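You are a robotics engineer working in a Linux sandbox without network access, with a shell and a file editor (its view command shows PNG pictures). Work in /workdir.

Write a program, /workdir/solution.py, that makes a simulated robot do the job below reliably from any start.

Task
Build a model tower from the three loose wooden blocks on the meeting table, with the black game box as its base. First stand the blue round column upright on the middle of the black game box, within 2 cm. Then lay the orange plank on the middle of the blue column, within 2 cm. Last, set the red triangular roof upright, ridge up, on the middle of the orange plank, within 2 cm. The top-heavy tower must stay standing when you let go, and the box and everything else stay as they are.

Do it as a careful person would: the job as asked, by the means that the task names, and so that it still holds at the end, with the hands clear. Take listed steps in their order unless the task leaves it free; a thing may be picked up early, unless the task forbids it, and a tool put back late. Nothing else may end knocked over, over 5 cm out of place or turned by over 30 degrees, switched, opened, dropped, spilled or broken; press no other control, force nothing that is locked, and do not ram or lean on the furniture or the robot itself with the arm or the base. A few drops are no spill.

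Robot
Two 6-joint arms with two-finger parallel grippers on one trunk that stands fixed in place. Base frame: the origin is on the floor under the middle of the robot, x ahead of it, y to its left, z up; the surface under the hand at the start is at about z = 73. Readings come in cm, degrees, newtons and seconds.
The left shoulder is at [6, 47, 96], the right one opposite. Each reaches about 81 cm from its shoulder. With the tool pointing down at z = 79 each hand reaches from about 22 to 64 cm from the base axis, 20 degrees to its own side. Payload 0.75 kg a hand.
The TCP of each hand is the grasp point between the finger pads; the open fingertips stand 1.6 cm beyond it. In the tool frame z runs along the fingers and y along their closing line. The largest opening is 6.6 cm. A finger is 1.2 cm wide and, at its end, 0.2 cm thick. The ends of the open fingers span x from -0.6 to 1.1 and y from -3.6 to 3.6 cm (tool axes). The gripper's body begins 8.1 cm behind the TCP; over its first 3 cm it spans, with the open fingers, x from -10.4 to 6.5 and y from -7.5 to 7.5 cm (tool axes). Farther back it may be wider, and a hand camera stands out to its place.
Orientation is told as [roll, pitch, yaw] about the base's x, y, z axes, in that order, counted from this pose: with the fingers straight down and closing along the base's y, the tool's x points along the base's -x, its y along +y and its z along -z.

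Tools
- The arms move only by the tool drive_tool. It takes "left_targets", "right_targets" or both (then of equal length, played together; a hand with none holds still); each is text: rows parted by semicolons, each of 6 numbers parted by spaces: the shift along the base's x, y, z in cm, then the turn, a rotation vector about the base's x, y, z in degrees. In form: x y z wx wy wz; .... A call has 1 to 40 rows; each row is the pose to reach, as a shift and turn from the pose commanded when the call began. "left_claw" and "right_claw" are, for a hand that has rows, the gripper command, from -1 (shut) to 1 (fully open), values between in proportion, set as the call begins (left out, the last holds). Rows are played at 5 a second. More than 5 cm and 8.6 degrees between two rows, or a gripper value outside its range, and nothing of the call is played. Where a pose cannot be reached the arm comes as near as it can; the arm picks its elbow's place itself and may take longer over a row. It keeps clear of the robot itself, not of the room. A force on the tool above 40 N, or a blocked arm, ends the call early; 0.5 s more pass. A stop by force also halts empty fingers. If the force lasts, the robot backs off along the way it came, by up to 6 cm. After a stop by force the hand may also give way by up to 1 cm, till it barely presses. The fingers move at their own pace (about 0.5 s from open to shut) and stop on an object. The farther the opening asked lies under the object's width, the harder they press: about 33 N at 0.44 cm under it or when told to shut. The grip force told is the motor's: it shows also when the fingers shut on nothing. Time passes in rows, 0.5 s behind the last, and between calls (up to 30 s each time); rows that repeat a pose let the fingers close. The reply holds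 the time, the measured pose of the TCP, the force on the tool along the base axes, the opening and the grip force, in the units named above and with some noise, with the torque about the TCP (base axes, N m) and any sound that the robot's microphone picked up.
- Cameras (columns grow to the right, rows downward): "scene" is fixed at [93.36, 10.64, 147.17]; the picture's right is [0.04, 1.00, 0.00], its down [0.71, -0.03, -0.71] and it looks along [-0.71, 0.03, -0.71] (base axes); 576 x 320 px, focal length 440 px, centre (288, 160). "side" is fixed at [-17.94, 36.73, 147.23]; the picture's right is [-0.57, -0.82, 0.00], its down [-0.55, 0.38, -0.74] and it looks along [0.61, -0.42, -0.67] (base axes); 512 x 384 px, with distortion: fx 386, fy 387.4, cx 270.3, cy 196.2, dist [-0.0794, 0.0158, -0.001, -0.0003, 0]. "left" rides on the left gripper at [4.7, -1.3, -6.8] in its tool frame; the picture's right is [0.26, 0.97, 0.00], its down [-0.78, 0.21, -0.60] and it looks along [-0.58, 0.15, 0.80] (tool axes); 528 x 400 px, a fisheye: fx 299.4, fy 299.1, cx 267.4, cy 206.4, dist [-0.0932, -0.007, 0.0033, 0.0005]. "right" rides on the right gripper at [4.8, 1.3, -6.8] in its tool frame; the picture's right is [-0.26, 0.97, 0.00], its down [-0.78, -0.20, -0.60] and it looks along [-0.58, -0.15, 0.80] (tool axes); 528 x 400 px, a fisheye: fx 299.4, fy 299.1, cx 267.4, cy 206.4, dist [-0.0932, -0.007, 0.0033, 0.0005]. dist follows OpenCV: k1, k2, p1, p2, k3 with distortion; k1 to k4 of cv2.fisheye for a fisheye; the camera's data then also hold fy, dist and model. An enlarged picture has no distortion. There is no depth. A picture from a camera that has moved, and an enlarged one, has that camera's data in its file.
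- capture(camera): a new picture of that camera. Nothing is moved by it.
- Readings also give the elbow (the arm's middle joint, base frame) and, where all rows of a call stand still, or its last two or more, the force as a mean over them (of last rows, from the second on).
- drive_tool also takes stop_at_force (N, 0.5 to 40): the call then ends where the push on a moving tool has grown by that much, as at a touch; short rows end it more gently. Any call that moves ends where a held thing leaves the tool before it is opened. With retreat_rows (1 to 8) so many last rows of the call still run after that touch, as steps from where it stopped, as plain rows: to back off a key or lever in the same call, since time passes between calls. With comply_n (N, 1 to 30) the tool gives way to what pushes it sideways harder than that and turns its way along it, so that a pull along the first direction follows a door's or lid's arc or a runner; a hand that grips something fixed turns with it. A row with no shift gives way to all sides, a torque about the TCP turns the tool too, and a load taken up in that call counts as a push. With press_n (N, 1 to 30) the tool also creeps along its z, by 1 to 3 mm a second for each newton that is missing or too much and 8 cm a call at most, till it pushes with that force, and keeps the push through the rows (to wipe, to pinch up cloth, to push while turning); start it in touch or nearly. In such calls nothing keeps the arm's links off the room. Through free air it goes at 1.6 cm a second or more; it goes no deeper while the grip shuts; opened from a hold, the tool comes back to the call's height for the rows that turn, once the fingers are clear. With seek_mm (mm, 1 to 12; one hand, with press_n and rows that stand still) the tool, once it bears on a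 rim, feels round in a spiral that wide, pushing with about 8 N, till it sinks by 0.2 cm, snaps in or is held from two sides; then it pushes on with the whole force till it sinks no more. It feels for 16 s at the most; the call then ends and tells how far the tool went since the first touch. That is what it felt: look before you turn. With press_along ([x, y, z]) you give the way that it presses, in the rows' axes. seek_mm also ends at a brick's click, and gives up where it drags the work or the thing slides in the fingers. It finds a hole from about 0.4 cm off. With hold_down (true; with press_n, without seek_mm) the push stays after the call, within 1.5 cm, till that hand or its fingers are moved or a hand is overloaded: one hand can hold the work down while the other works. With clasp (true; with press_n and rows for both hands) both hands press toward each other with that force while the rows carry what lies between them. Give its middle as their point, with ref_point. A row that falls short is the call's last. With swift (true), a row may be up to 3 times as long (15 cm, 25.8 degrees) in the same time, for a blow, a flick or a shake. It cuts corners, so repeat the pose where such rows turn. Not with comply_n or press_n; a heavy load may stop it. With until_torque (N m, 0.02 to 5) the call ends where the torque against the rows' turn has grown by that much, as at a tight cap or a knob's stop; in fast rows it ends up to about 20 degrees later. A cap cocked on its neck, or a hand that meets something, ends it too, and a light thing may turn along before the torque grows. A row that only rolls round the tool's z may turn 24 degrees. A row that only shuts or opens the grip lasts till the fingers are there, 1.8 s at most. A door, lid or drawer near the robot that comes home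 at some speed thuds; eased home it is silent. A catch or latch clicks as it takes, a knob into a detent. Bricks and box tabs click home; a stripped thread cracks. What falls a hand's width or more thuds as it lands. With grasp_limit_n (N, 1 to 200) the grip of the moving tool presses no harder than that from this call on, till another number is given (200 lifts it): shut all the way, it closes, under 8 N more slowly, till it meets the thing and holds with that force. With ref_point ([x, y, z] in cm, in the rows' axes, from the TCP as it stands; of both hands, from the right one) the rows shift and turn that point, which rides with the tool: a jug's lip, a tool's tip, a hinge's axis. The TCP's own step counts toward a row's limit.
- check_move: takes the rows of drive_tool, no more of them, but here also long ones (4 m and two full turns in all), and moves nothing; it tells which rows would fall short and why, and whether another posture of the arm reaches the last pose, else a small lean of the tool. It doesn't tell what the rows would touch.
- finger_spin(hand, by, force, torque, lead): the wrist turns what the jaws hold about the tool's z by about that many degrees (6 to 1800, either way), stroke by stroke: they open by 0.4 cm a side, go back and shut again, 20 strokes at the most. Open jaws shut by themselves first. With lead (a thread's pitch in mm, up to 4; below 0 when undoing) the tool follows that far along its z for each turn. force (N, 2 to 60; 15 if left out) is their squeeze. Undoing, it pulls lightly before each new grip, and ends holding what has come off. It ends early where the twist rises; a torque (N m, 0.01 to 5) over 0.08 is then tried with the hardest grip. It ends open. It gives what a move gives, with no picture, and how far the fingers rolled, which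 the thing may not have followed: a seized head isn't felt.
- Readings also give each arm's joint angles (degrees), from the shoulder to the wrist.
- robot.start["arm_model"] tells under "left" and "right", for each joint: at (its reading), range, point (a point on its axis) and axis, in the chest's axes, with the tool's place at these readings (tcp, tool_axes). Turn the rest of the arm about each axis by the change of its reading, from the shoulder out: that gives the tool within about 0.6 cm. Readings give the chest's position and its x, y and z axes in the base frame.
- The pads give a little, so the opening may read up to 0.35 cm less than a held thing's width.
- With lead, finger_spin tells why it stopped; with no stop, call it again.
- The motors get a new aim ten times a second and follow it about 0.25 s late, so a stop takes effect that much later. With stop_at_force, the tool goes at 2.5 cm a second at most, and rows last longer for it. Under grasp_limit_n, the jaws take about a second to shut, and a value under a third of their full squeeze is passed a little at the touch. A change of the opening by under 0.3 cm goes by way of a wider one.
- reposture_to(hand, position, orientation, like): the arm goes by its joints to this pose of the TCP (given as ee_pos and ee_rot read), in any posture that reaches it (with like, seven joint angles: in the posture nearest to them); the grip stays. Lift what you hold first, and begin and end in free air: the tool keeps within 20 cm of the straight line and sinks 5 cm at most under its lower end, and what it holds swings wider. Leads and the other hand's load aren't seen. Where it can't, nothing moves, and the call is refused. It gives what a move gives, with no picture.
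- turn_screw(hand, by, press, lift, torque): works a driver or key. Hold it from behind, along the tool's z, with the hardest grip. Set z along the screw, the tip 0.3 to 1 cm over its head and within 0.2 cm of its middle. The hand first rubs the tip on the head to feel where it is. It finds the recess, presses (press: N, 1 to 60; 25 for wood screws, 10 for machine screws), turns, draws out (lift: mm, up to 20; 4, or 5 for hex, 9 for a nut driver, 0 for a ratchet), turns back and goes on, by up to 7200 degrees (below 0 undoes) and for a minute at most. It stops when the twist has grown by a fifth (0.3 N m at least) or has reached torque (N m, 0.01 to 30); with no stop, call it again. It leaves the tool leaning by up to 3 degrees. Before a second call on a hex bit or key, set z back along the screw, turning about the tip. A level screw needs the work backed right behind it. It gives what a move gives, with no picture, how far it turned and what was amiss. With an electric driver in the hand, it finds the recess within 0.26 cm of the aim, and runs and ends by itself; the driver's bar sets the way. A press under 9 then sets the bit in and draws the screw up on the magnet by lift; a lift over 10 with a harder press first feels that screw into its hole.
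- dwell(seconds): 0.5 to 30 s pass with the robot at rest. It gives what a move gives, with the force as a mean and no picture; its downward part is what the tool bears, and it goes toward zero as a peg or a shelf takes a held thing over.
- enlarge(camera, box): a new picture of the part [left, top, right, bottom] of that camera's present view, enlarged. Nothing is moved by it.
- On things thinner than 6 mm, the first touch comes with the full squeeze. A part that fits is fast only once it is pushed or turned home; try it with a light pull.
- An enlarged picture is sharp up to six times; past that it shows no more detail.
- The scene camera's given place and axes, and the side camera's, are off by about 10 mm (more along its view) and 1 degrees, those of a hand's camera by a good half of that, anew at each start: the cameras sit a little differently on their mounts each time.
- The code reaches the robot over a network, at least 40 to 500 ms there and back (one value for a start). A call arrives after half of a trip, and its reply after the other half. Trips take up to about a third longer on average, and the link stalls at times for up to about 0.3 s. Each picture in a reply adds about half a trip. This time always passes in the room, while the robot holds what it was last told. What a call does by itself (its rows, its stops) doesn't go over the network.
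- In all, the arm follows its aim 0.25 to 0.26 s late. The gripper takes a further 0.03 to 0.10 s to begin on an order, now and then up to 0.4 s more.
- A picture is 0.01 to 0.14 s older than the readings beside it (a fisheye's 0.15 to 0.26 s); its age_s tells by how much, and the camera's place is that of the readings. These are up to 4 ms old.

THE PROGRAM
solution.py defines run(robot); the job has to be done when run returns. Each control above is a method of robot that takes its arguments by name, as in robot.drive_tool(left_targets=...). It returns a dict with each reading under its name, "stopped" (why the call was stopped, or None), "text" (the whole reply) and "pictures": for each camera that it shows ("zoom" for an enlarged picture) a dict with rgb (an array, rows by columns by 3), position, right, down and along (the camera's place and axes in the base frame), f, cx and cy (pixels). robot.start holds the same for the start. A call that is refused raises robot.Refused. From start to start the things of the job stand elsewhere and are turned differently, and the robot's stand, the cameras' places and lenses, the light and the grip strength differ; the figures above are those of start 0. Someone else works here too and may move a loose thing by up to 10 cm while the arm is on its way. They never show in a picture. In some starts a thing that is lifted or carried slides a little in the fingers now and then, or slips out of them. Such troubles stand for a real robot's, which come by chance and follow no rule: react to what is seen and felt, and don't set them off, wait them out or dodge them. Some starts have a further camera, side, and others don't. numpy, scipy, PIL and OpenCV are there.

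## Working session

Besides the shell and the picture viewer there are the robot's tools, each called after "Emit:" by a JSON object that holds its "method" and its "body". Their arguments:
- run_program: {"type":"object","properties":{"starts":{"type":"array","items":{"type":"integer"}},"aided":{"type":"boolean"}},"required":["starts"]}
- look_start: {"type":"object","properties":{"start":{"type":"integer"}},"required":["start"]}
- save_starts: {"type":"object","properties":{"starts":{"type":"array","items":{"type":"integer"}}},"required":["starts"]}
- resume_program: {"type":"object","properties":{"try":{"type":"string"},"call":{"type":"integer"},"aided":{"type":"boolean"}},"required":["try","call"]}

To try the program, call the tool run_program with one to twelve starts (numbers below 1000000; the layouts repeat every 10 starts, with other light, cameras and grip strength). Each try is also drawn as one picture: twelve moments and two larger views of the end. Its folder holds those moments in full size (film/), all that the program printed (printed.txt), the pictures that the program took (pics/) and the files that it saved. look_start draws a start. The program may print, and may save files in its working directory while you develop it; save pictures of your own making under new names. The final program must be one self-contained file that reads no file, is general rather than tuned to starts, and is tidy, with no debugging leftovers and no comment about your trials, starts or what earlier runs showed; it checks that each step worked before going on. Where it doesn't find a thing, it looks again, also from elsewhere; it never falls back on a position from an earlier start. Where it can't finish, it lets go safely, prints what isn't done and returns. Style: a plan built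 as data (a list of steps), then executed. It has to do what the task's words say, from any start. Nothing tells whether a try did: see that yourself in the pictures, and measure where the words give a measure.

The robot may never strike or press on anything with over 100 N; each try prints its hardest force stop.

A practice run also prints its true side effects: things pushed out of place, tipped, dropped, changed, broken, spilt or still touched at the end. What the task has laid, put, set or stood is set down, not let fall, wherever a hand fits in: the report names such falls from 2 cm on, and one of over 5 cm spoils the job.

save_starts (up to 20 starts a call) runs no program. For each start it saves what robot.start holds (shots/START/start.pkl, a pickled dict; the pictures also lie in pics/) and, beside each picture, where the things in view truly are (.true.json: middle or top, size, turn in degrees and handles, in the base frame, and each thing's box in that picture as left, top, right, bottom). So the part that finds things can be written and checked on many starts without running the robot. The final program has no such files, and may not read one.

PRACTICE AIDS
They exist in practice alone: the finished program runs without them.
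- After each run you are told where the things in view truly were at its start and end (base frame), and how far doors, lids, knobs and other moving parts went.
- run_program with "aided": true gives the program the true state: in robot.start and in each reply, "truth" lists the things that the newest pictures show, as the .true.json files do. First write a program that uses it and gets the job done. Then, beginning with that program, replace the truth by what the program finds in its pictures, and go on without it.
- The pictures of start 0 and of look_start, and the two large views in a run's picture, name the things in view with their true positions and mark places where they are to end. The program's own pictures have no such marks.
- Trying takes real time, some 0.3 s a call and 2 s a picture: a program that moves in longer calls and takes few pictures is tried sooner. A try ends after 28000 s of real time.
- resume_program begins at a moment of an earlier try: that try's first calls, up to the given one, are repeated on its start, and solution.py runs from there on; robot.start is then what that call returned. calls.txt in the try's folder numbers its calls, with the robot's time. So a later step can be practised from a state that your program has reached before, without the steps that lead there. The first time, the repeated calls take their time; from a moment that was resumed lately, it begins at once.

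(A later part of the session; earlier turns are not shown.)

View /workdir/view/g0.png

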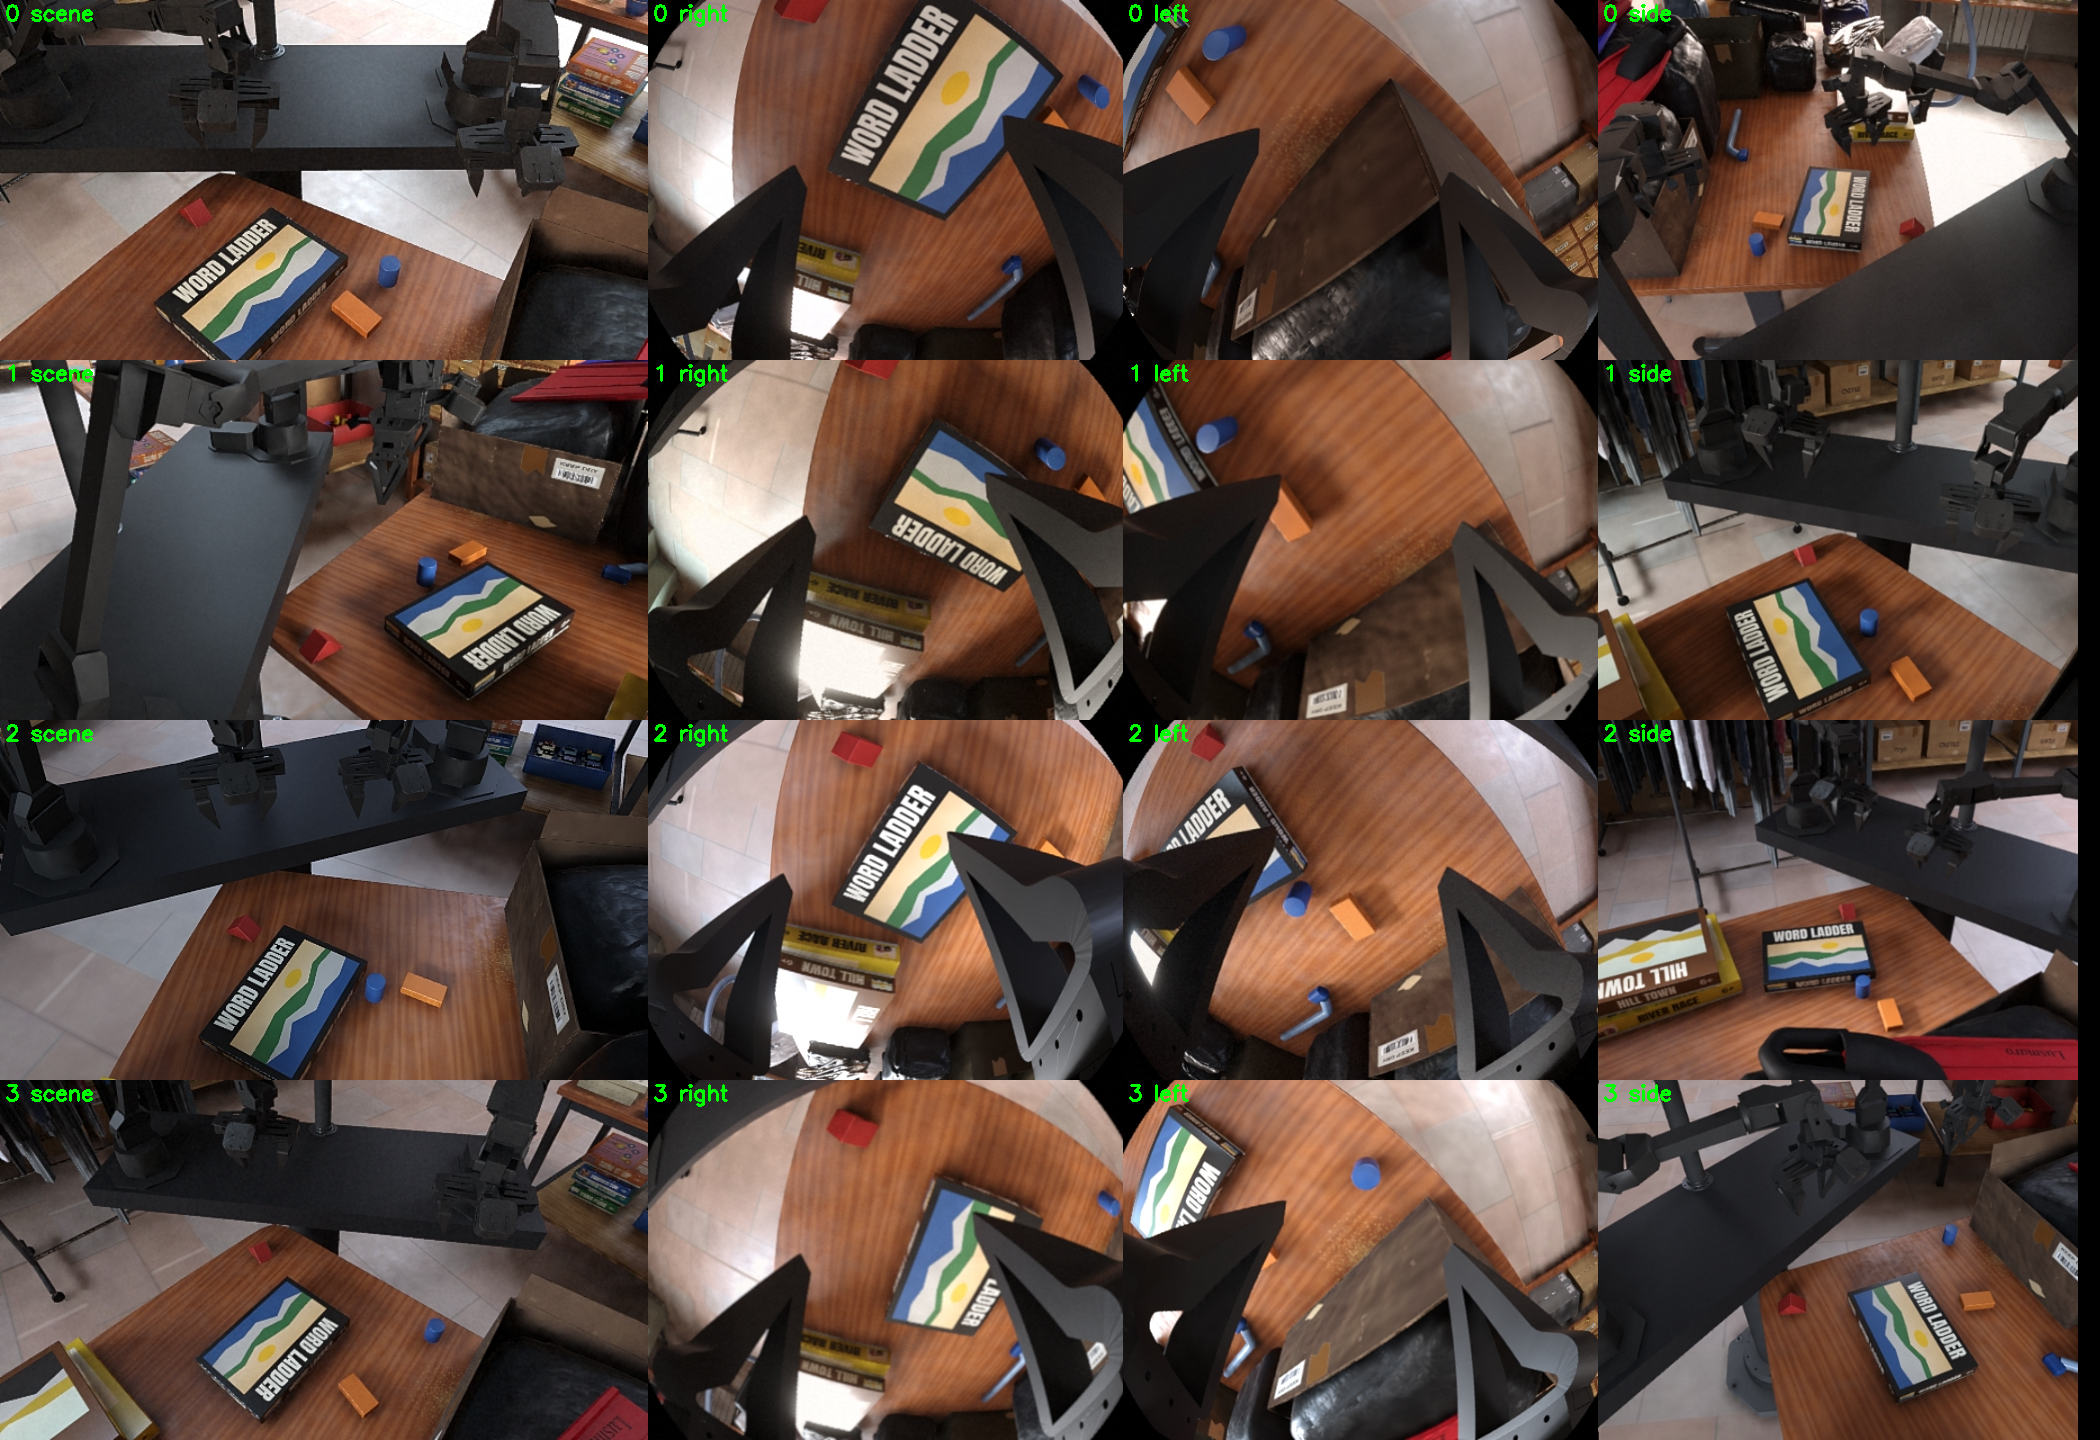

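View /workdir/view/g1.png

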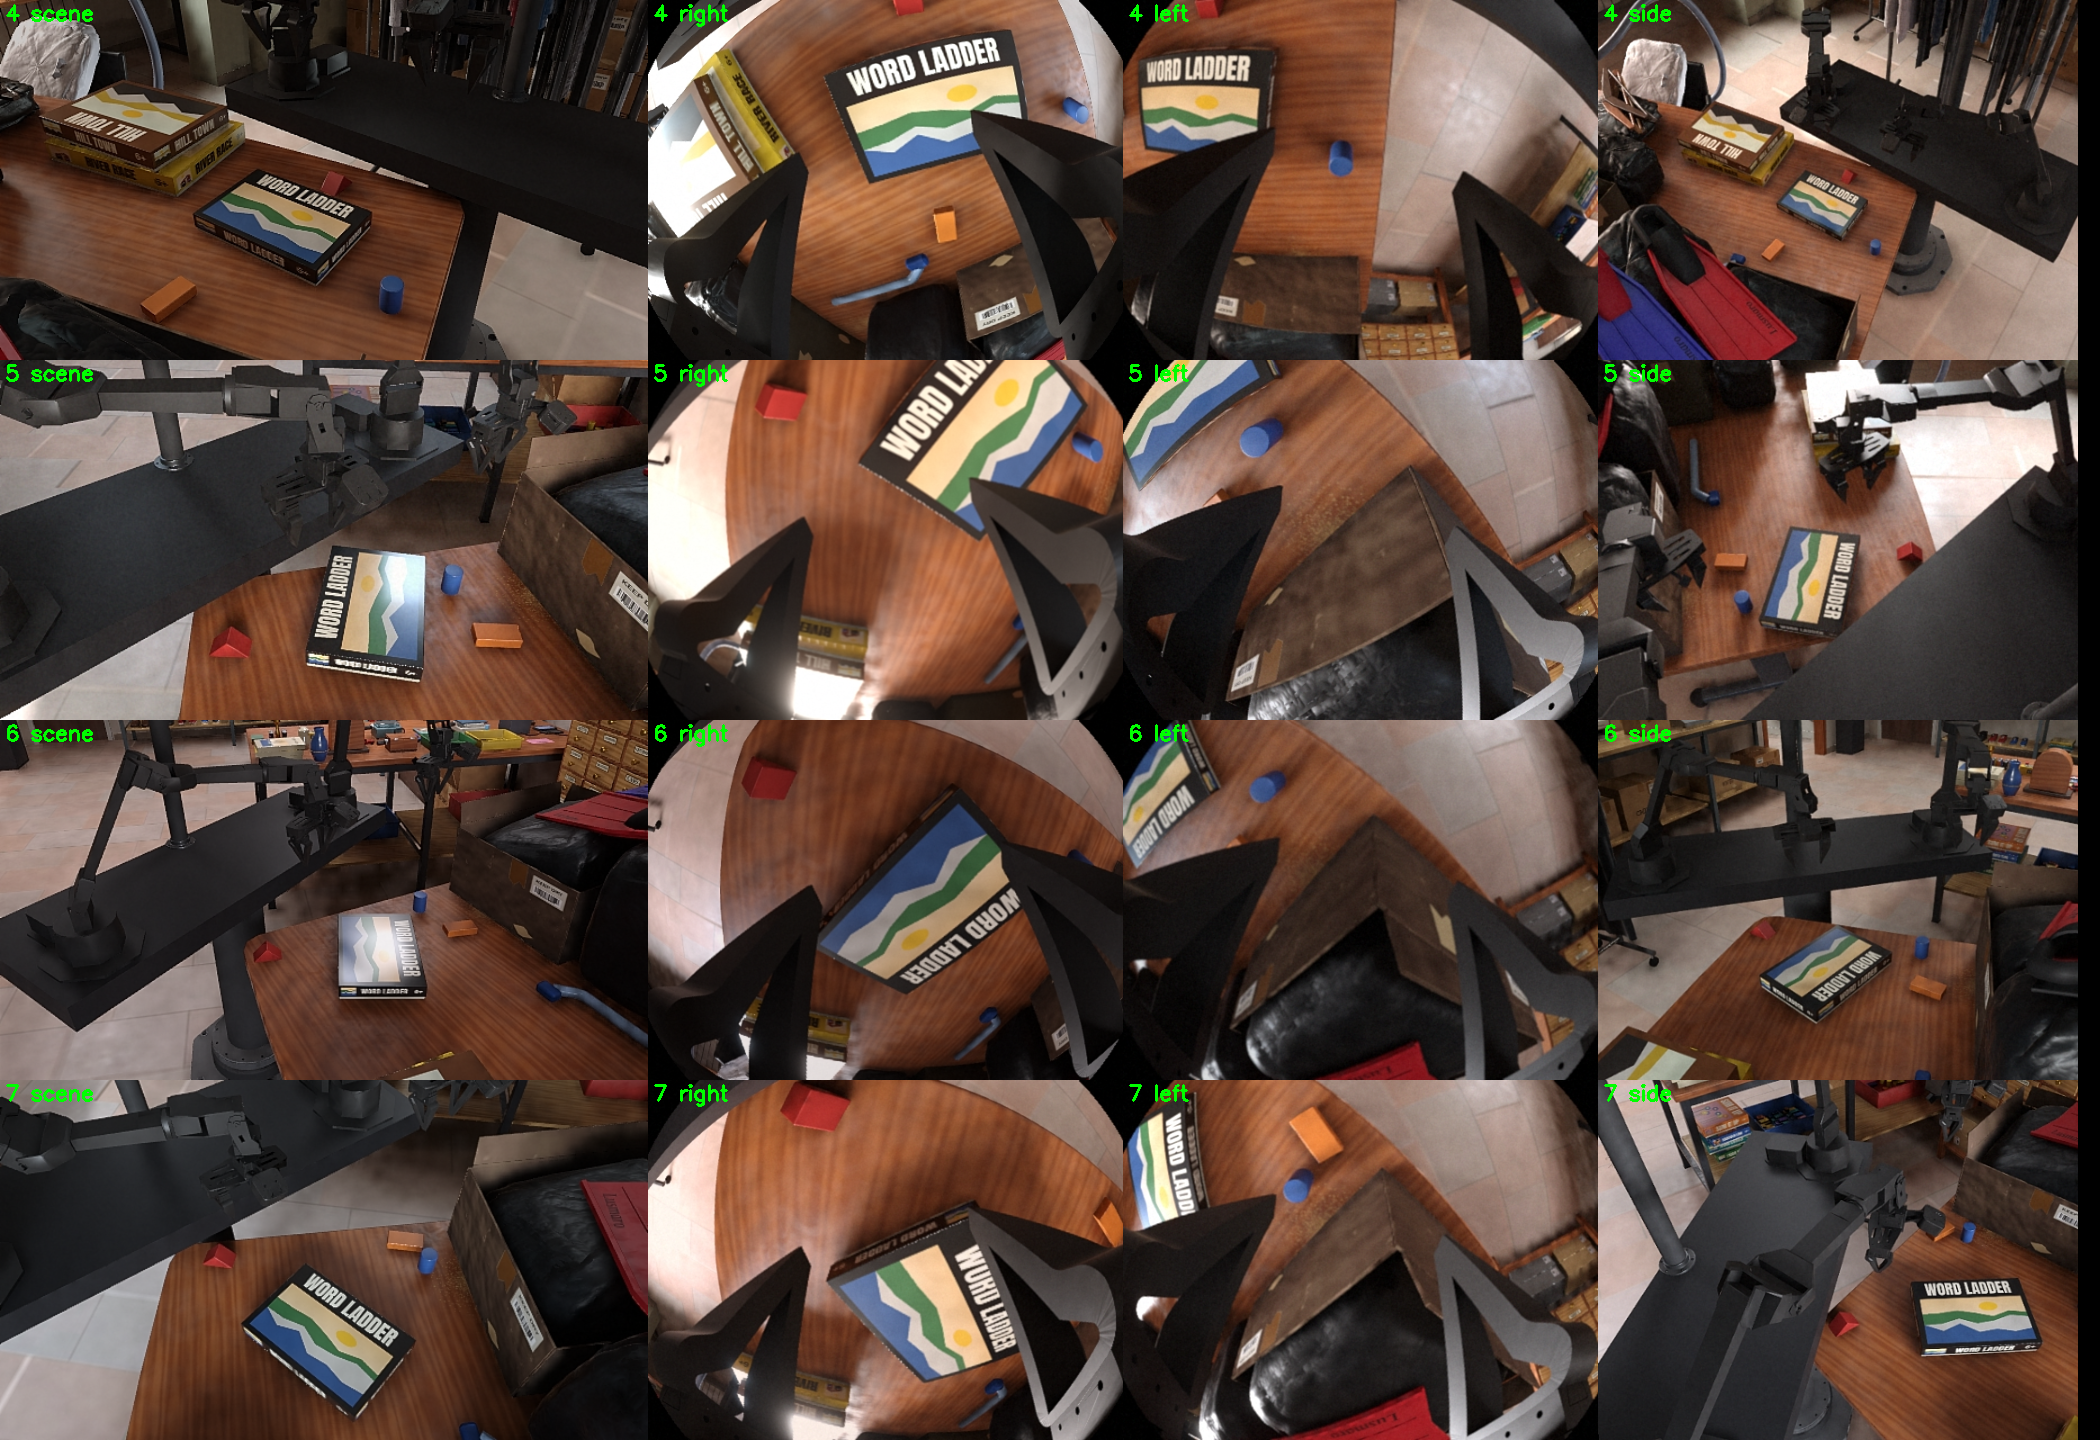

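View /workdir/view/g2.png

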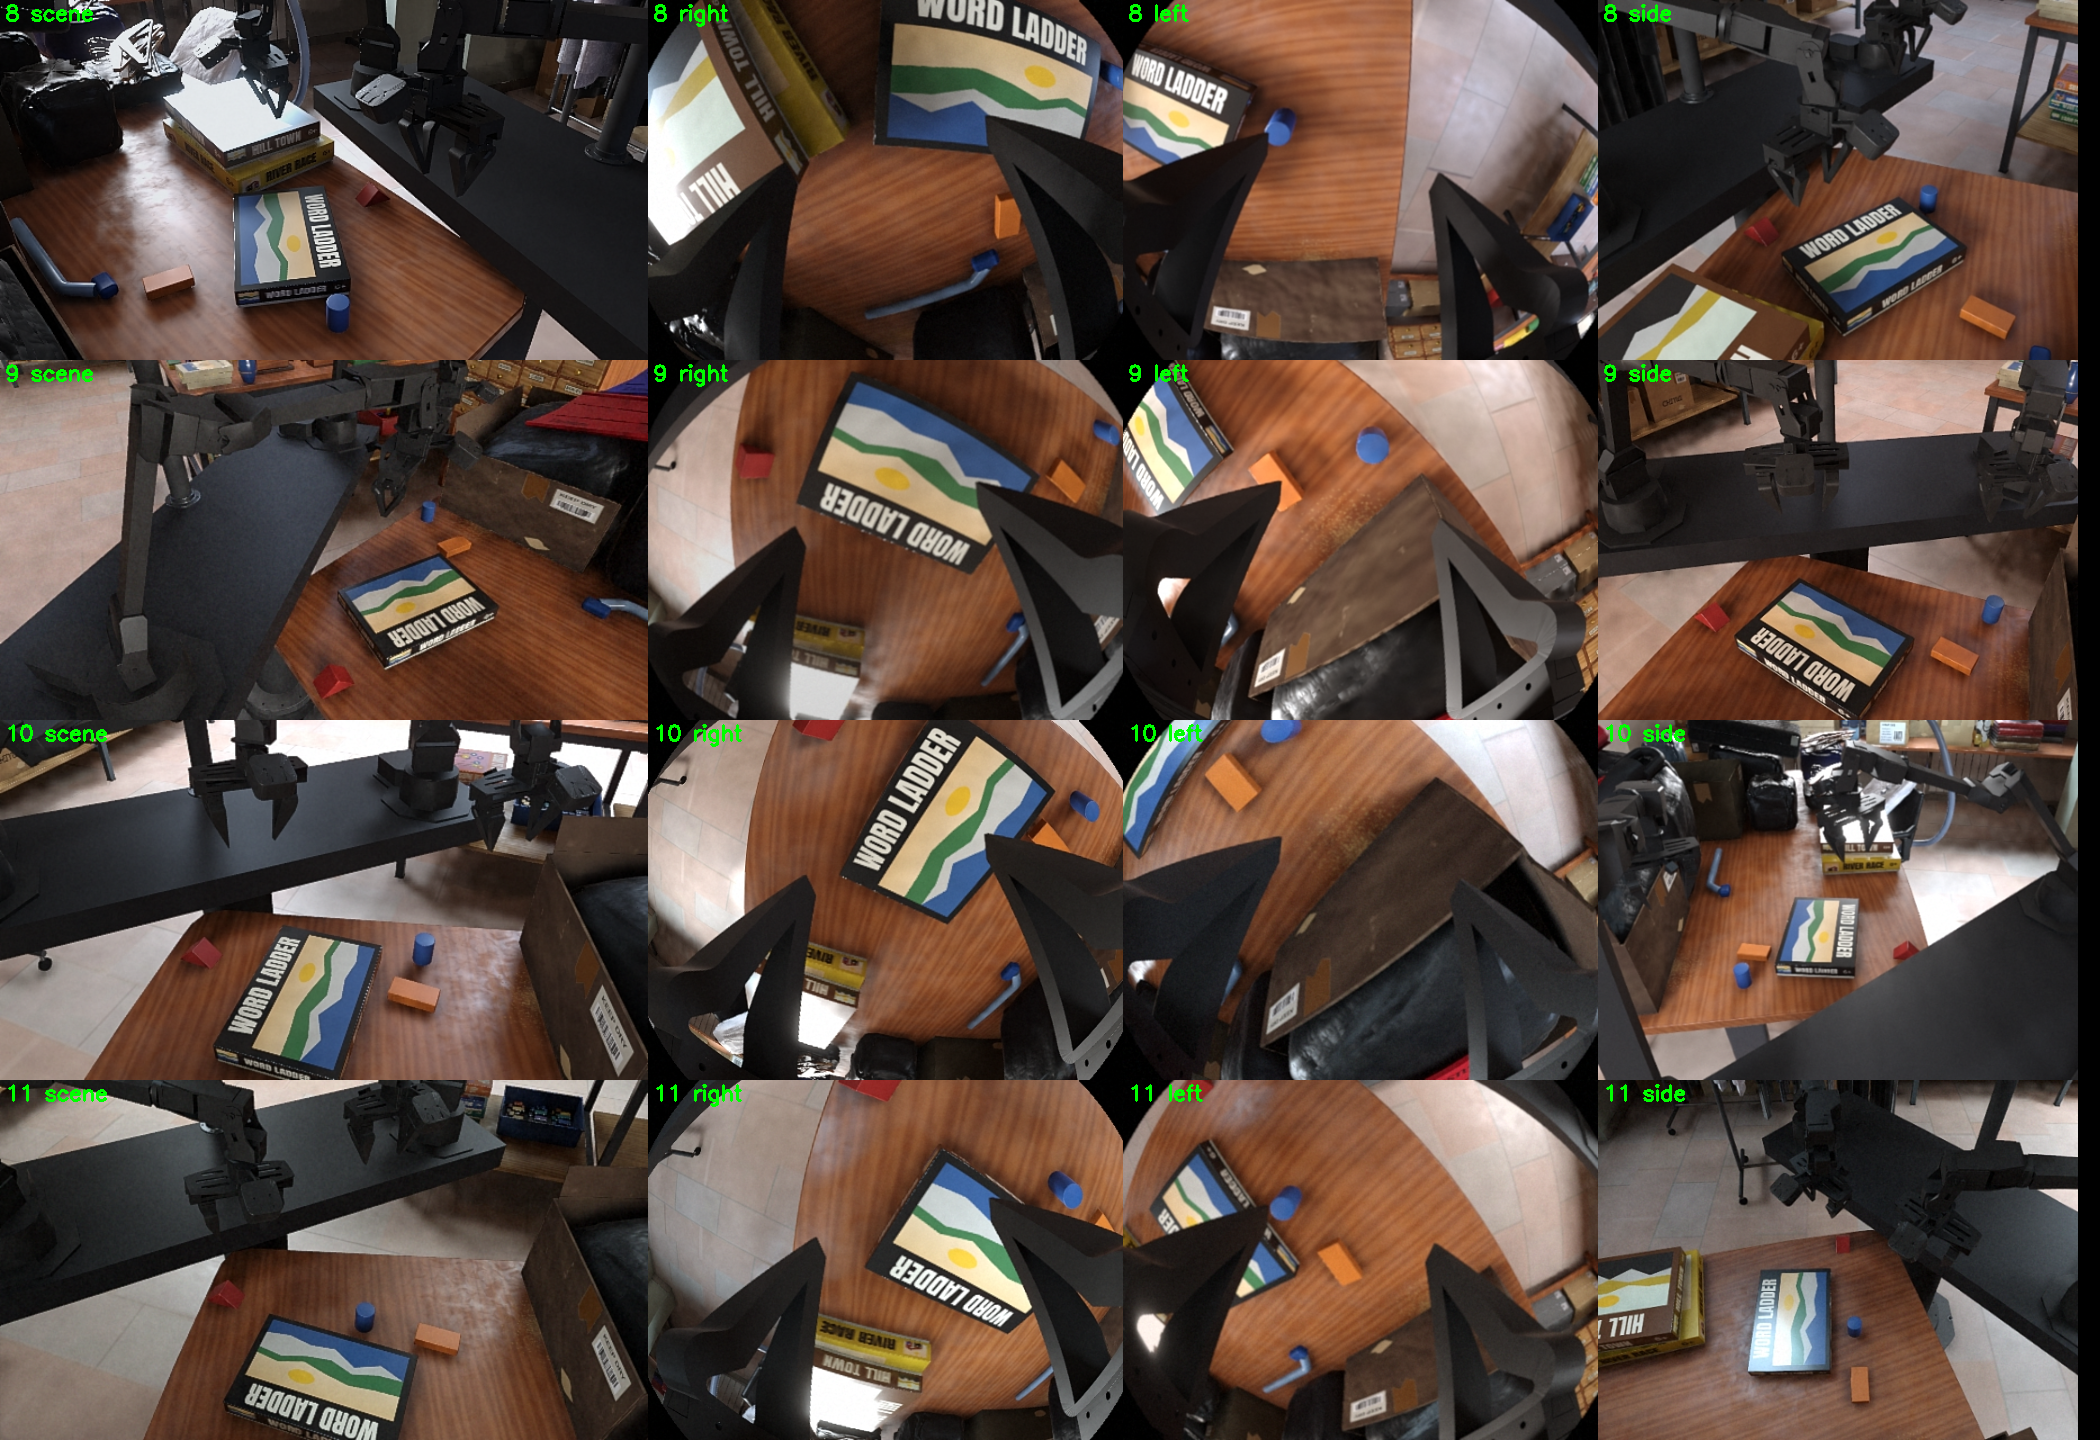

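```bash
cd /workdir; cat > solution.py <<'E'
import pickle, time, numpy as np
def proj(p, X):
    d=np.array(X)-p['position']
    z=d@p['along']
    return np.array([p['cx']+p['f']*(d@p['right'])/z, p['cy']+p['f']*(d@p['down'])/z])
def run(robot):
    log=[('start',robot.start)]
    s=robot.start
    print(dir(robot))
    print(s['truth'])
    T={t['name']:t for t in s['truth']} if isinstance(s['truth'],list) else None
    for n in ['toy roof','toy plank','toy column','game box']:
        c=proj(s['pictures']['scene'],T[n]['centre'])
        h=40 if n!='game box' else 100
        r=robot.enlarge(camera='scene',box=[int(max(0,c[0]-h)),int(max(0,c[1]-h*.7)),int(min(576,c[0]+h)),int(min(320,c[1]+h*.7))])
        print(r['text']); print({k:{a:(b if a!='rgb' else b.shape) for a,b in v.items()} for k,v in r['pictures'].items()})
        log.append(('enl',r))
    r=robot.enlarge(camera='right',box=[150,0,450,250]); log.append(('enl',r))
    print({k:{a:(b if a!='rgb' else b.shape) for a,b in v.items()} for k,v in r['pictures'].items()})
    r=robot.capture(camera='right'); log.append(('cap',r)); print(r['text'], list(r))
    t=time.time()
    r=robot.drive_tool(right_targets='0 0 2 0 0 0; 0 0 4 0 0 0; 0 0 6 0 0 0'); log.append(('mv',r))
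    print(time.time()-t, r['text'], list(r), list(r['pictures']))
    r=robot.check_move(right_targets='20 20 -20 0 0 0'); print(r)
    r=robot.check_move(right_targets='10 0 -20 0 0 0'); print(r)
    for i in range(6):
        r=robot.drive_tool(right_targets='0.2 0 0 0 0 0'); print(r['clock'],r['right_ee_pos'],r['right_ee_rot'],r['right_ft_force'])
    for i in range(6):
        r=robot.drive_tool(right_targets='0 0 -0.2 0 0 0'); print(r['clock'],r['right_ee_pos'],r['right_ee_rot'],r['right_ft_force'])
    for c in [0.5,0.1,-0.3,-1]:
        r=robot.drive_tool(right_targets='0 0 0 0 0 0;0 0 0 0 0 0;0 0 0 0 0 0',right_claw=c); print(r['clock'],r['right_grip_width'],r['right_gripper_force']); log.append(('claw',r))
        r=robot.capture(camera='right'); log.append(('cap',r))
    r=robot.dwell(seconds=0.5); print(r['text'])
    pickle.dump(log,open('log.pkl','wb'))
E
```

```text
(no output)
```

Emit:
{"method": "run_program", "body": {"starts": [0], "aided": true}}

```text
start 0: the program ran to its end; ended at 17 s after 30 calls; force stops 0; side effects: none; picture: runs/002_start0/film.png
truly, at the start (base frame, cm): toy column middle [42.4, 24.5, 75.5], turned 152.0 degrees; game box middle [44.4, 1.1, 75.0], turned 140.0 degrees; toy plank middle [49.8, 18.2, 74.0], turned -135.0 degrees; toy roof middle [26.0, -12.6, 74.7], turned -135.0 degrees; torn carton front flap middle [54.8, 61.5, 96.6], turned to 100.0 degrees (shut 0.0, open 130.0); bag of wetsuits middle [72.7, 52.0, 91.3], turned -118.0 degrees; torn carton middle [72.7, 52.0, 83.0], turned -118.0 degrees
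truly, at the end (base frame, cm): toy column middle [42.4, 24.5, 75.5], turned 152.0 degrees; game box middle [44.4, 1.1, 75.0], turned 140.0 degrees; toy plank middle [49.8, 18.2, 74.0], turned -135.0 degrees; toy roof middle [26.0, -12.6, 74.7], turned -135.0 degrees; torn carton front flap middle [54.8, 61.5, 96.6], turned to 100.0 degrees (shut 0.0, open 130.0); bag of wetsuits middle [72.7, 52.0, 91.3], turned -118.0 degrees; torn carton middle [72.7, 52.0, 83.0], turned -118.0 degrees
truly, parts that move: torn carton front flap turns from 0 (shut) to 130 (open) degrees: 100 at the start, 100 to 100 on the way, 100 at the end
: 152.0, 'tilt': 0, 'foot_top_z': [73.0, 78.0]}, {'name': 'game box', 'centre': [44.4, 1.1, 75.0], 'size': [28.0, 19.0, 4.0], 'yaw': 140.0, 'tilt': 0, 'foot_top_z': [73.0, 77.0]}, {'name': 'toy plank', 'centre': [49.8, 18.2, 74.0], 'size': [8.0, 4.0, 2.0], 'yaw': -135.0, 'tilt': 0, 'foot_top_z': [73.0, 75.0]}, {'name': 'toy roof', 'centre': [26.0, -12.6, 74.7], 'size': [7.0, 4.0, 3.5], 'yaw': -135.0, 'tilt': 0, 'foot_top_z': [73.0, 76.5]}, {'name': 'torn carton front flap', 'centre': [54.8, 61.5, 96.6], 'handles': [[54.5, 61.7, 98.4]], 'moves': 'turns', 'axis': [-0.47, -0.88, 0.0], 'pivot': [55.2, 61.3, 93.7], 'now': 100.0, 'shut_open': [0.0, 130.0]}, {'name': 'bag of wetsuits', 'centre': [72.7, 52.0, 91.3], 'size': [36.9, 36.9, 35.7], 'yaw': -118.0, 'tilt': 0, 'foot_top_z': [73.4, 109.1]}, {'name': 'torn carton', 'centre': [72.7, 52.0, 83.0], 'size': [40.0, 40.0, 20.0], 'yaw': -118.0, 'tilt': 0, 'foot_top_z': [73.0, 93.0]}], 'pictures': {}}
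2.3 [35.31, -1.5, 103.03] [-0.2, 0.1, 0.1] [1.8, 3.2, 4.6]
3.1 [35.44, -1.52, 103.07] [0.0, 0.0, 0.2] [-8.3, -10.6, -2.4]
3.8 [35.46, -1.52, 103.07] [0.0, 0.0, 0.2] [-7.1, -10.9, -2.1]
4.6 [35.63, -1.55, 102.38] [-0.8, 0.5, 0.2] [0.1, 1.6, 0.8]
5.3 [35.76, -1.6, 102.16] [-0.9, 0.6, 0.2] [1.3, 2.1, -0.3]
6.1 [35.83, -1.52, 101.94] [-1.0, 0.6, 0.1] [0.9, 2.9, -1.4]
6.9 [35.76, -1.61, 102.21] [-0.8, 0.5, 0.1] [-3.5, -5.7, -2.4]
7.8 [35.87, -1.49, 100.38] [-2.0, 1.3, 0.1] [6.0, 10.9, -0.3]
8.6 [35.89, -1.46, 100.28] [-2.0, 1.3, 0.1] [15.8, 24.3, 5.3]
9.3 [35.88, -1.5, 100.07] [-2.0, 1.3, 0.1] [17.9, 28.0, 6.4]
10.1 [35.92, -1.49, 99.79] [-2.0, 1.3, 0.1] [18.3, 28.5, 7.1]
10.8 [35.93, -1.49, 99.58] [-2.0, 1.3, 0.1] [18.6, 28.6, 7.1]
12.2 5.0 0.0
13.6 3.6 0.1
14.9 2.3 0.0
16.3 0.0 26.2
clock: 17.4
left_ee_pos: [43.42, 38.71, 97.01]
left_ee_rot: [0.3, 0.6, -0.2]
left_ft_force: [-0.7, 0.4, -0.9]
left_mean force: [-1.1, 0.28, -0.2]
left_wrist_torque: [-0.07, -0.06, 0.02]
left_grip_width: 6.61
left_gripper_force: 0.2
left_joint angles: [12.6, 7.2, 0.0, 98.4, -0.2, 75.1, 12.4]
left_elbow: [15.42, 44.9, 124.99]
right_ee_pos: [35.91, -1.59, 99.69]
right_ee_rot: [-1.7, 1.3, 0.1]
right_ft_force: [17.9, 28.4, 7.2]
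right_mean force: [17.83, 28.21, 6.56]
right_wrist_torque: [-0.24, 0.12, 0.01]
right_grip_width: 0.0
right_gripper_force: 26.1
right_joint angles: [56.6, 47.6, 0.0, 27.4, 0.1, 107.2, 56.5]
right_elbow: [20.4, -25.21, 111.79]
chest position: [0.02, -0.01, 96.01]
chest axes: [[1.0, 0.0, 0.0], [0.0, 1.0, 0.0], [0.0, 0.0, 1.0]]
```

```bash
cd /workdir; ls runs/002_start0 runs/002_start0/*/; cut -c1-700 runs/002_start0/printed.txt | grep -v -E '^(left|right|chest)_?' | head -60; cat runs/002_start0/calls.txt | cut -c1-200
```

```text
runs/002_start0:
calls.txt
film
film.png
log.pkl
pics
printed.txt
solution.py

runs/002_start0/film/:
00_0s.png
01_0s.png
02_5s.png
03_5s.png
04_5s.png
05_11s.png
06_11s.png
07_16s.png
08_16s.png
09_16s.png
10_17s.png
11_17s.png

runs/002_start0/pics/:
000_left.json
000_left.png
000_right.json
000_right.png
000_scene.json
000_scene.png
000_side.json
000_side.png
001_zoom.json
001_zoom.png
002_zoom.json
002_zoom.png
003_zoom.json
003_zoom.png
004_zoom.json
004_zoom.png
005_zoom.json
005_zoom.png
006_right.json
006_right.png
025_right.json
025_right.png
027_right.json
027_right.png
029_right.json
029_right.png
032_right.json
032_right.png
['Refused', '__class__', '__delattr__', '__dict__', '__dir__', '__doc__', '__eq__', '__firstlineno__', '__format__', '__ge__', '__getattr__', '__getattribute__', '__getstate__', '__gt__', '__hash__', '__init__', '__init_subclass__', '__le__', '__lt__', '__module__', '__ne__', '__new__', '__reduce__', '__reduce_ex__', '__repr__', '__setattr__', '__sizeof__', '__static_attributes__', '__str__', '__subclasshook__', '__weakref__', '_answer', '_n', 'start']
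[{'name': 'toy column', 'centre': [42.4, 24.5, 75.5], 'size': [3.6, 3.6, 5.0], 'yaw': 152.0, 'tilt': 0, 'foot_top_z': [73.0, 78.0]}, {'name': 'game box', 'centre': [44.4, 1.1, 75.0], 'size': [28.0, 19.0, 4.0], 'yaw': 140.0, 'tilt': 0, 'foot_top_z': [73.0, 77.0]}, {'name': 'toy plank', 'centre': [49.8, 18.2, 74.0], 'size': [8.0, 4.0, 2.0], 'yaw': -135.0, 'tilt': 0, 'foot_top_z': [73.0, 75.0]}, {'name': 'toy roof', 'centre': [26.0, -12.6, 74.7], 'size': [7.0, 4.0, 3.5], 'yaw': -135.0, 'tilt': 0, 'foot_top_z': [73.0, 76.5]}, {'name': 'torn carton front flap', 'centre': [54.8, 61.5, 96.6], 'handles': [[54.5, 61.7, 98.4]], 'moves': 'turns', 'axis': [-0.47, -0.88, 0.0], 'pivot': [55.2, 61.3, 93.7]
5.71 times; it has an f, cx and cy of its own
{'zoom': {'position': array([ 93.36,  10.64, 147.17]), 'right': array([0.0426, 0.9991, 0.    ]), 'down': array([ 0.7062, -0.0301, -0.7074]), 'along': array([-0.7068,  0.0301, -0.7068]), 'f': 2512.0, 'cx': 956.6, 'cy': 51.4, 'age_s': 0.038, 'rgb': (320, 576, 3)}}
5.71 times; it has an f, cx and cy of its own
{'zoom': {'position': array([ 93.36,  10.64, 147.17]), 'right': array([0.0426, 0.9991, 0.    ]), 'down': array([ 0.7062, -0.0301, -0.7074]), 'along': array([-0.7068,  0.0301, -0.7068]), 'f': 2512.0, 'cx': 116.6, 'cy': -468.6, 'age_s': 0.028, 'rgb': (320, 576, 3)}}
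5.71 times; it has an f, cx and cy of its own
{'zoom': {'position': array([ 93.36,  10.64, 147.17]), 'right': array([0.0426, 0.9991, 0.    ]), 'down': array([ 0.7062, -0.0301, -0.7074]), 'along': array([-0.7068,  0.0301, -0.7068]), 'f': 2512.0, 'cx': -43.4, 'cy': -251.4, 'age_s': 0.041, 'rgb': (320, 576, 3)}}
2.29 times; it has an f, cx and cy of its own
{'zoom': {'position': array([ 93.36,  10.64, 147.17]), 'right': array([0.0426, 0.9991, 0.    ]), 'down': array([ 0.7062, -0.0301, -0.7074]), 'along': array([-0.7068,  0.0301, -0.7068]), 'f': 1004.8, 'cx': 425.1, 'cy': -36.6, 'age_s': 0.031, 'rgb': (320, 576, 3)}}
{'zoom': {'position': array([ 30.68,  -0.11, 106.26]), 'right': array([ 0.2532,  0.9673, -0.0177]), 'down': array([ 0.7813, -0.1937,  0.5934]), 'along': array([ 0.5705, -0.1641, -0.8047]), 'f': 318.9, 'cx': 180.4, 'cy': 431.9, 'age_s': 0.187, 'rgb': (528, 528, 3)}}
taken ['stopped', 'text', 'taken', 'truth', 'pictures']
0.9201769828796387 clock: 1.5
{'stopped': None, 'text': 'right hand would fall short: row 1 (row 1: the arm is stretched; short by 34.5 cm and 0.0 degrees; no clear posture reaches the last pose from here)', 'right hand would fall short': 'row 1 (row 1: the arm is stretched; short by 34.5 cm and 0.0 degrees; no clear posture reaches the last pose from here)', 'truth': [{'name': 'toy column', 'centre': [42.4, 24.5, 75.5], 'size': [3.6, 3.6, 5.0], 'yaw': 152.0, 'tilt': 0, 'foot_top_z': [73.0, 78.0]}, {'name': 'game box', 'centre': [44.4, 1.1, 75.0], 'size': [28.0, 19.0, 4.0], 'yaw': 140.0, 'tilt': 0, 'foot_top_z': [73.0, 77.0]}, {'name': 'toy plank', 'centre': [49.8, 18.2, 74.0], 'size': [8.0, 4.0, 2.0], 'yaw': -135.0, 'ti
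{'stopped': None, 'text': 'every row is in reach', 'every row is in reach': '', 'truth': [{'name': 'toy column', 'centre': [42.4, 24.5, 75.5], 'size': [3.6, 3.6, 5.0], 'yaw': 152.0, 'tilt': 0, 'foot_top_z': [73.0, 78.0]}, {'name': 'game box', 'centre': [44.4, 1.1, 75.0], 'size': [28.0, 19.0, 4.0], 'yaw': 140.0, 'tilt': 0, 'foot_top_z': [73.0, 77.0]}, {'name': 'toy plank', 'centre': [49.8, 18.2, 74.0], 'size': [8.0, 4.0, 2.0], 'yaw': -135.0, 'tilt': 0, 'foot_top_z': [73.0, 75.0]}, {'name': 'toy roof', 'centre': [26.0, -12.6, 74.7], 'size': [7.0, 4.0, 3.5], 'yaw': -135.0, 'tilt': 0, 'foot_top_z': [73.0, 76.5]}, {'name': 'torn carton front flap', 'centre': [54.8, 61.5, 96.6], 'handles': [[54.5,
2.3 [35.31, -1.5, 103.03] [-0.2, 0.1, 0.1] [1.8, 3.2, 4.6]
3.1 [35.44, -1.52, 103.07] [0.0, 0.0, 0.2] [-8.3, -10.6, -2.4]
3.8 [35.46, -1.52, 103.07] [0.0, 0.0, 0.2] [-7.1, -10.9, -2.1]
4.6 [35.63, -1.55, 102.38] [-0.8, 0.5, 0.2] [0.1, 1.6, 0.8]
5.3 [35.76, -1.6, 102.16] [-0.9, 0.6, 0.2] [1.3, 2.1, -0.3]
6.1 [35.83, -1.52, 101.94] [-1.0, 0.6, 0.1] [0.9, 2.9, -1.4]
6.9 [35.76, -1.61, 102.21] [-0.8, 0.5, 0.1] [-3.5, -5.7, -2.4]
7.8 [35.87, -1.49, 100.38] [-2.0, 1.3, 0.1] [6.0, 10.9, -0.3]
8.6 [35.89, -1.46, 100.28] [-2.0, 1.3, 0.1] [15.8, 24.3, 5.3]
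9.3 [35.88, -1.5, 100.07] [-2.0, 1.3, 0.1] [17.9, 28.0, 6.4]
10.1 [35.92, -1.49, 99.79] [-2.0, 1.3, 0.1] [18.3, 28.5, 7.1]
10.8 [35.93, -1.49, 99.58] [-2.0, 1.3, 0.1] [18.6, 28.6, 7.1]
12.2 5.0 0.0
13.6 3.6 0.1
14.9 2.3 0.0
16.3 0.0 26.2
clock: 17.4
1 0.1 s enlarge
2 0.1 s enlarge
3 0.2 s enlarge
4 0.3 s enlarge
5 0.4 s enlarge
6 0.5 s capture
7 1.5 s drive_tool
8 1.5 s check_move
9 1.6 s check_move
10 2.3 s drive_tool
11 3.1 s drive_tool
12 3.8 s drive_tool
13 4.6 s drive_tool
14 5.3 s drive_tool
15 6.1 s drive_tool
16 6.9 s drive_tool
17 7.8 s drive_tool
18 8.6 s drive_tool
19 9.3 s drive_tool
20 10.1 s drive_tool
21 10.8 s drive_tool
22 12.2 s drive_tool
23 12.2 s capture
24 13.6 s drive_tool
25 13.7 s capture
26 14.9 s drive_tool
27 14.9 s capture
28 16.3 s drive_tool
29 16.4 s capture
30 17.4 s dwell
```

View /workdir/runs/002_start0/film.png

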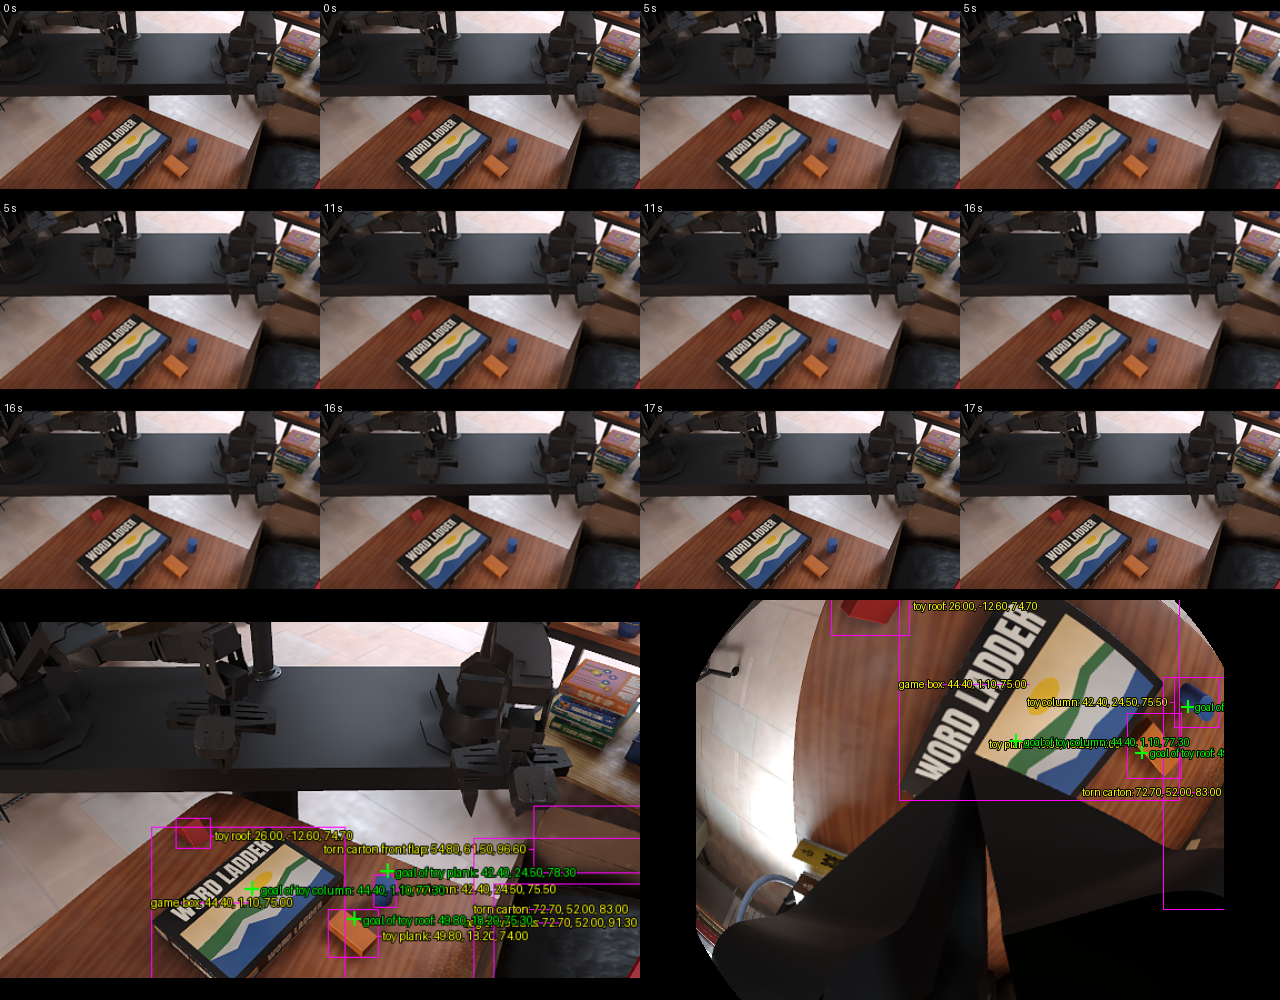

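```bash
cd /workdir; python3 -c "
import cv2,numpy as np
p='runs/002_start0/pics/'
a=[cv2.imread(p+f'00{i}_zoom.png') for i in (1,2,3,4)]
top=np.vstack([np.hstack(a[:2]),np.hstack(a[2:])])
b=[cv2.imread(p+f) for f in ('006_right.png','025_right.png','027_right.png','029_right.png')]
bot=np.vstack([np.hstack(b[:2]),np.hstack(b[2:])])
bot=np.pad(bot,((0,0),(0,top.shape[1]-bot.shape[1]),(0,0)))
cv2.imwrite('view/a.png',np.vstack([top,bot]))
"; cat runs/002_start0/pics/005_zoom.json
```

```text
{"position": [30.68, -0.11, 106.26], "right": [0.2532, 0.9673, -0.0177], "down": [0.7813, -0.1937, 0.5934], "along": [0.5705, -0.1641, -0.8047], "f": 318.9, "cx": 180.4, "cy": 431.9, "age_s": 0.187}
```

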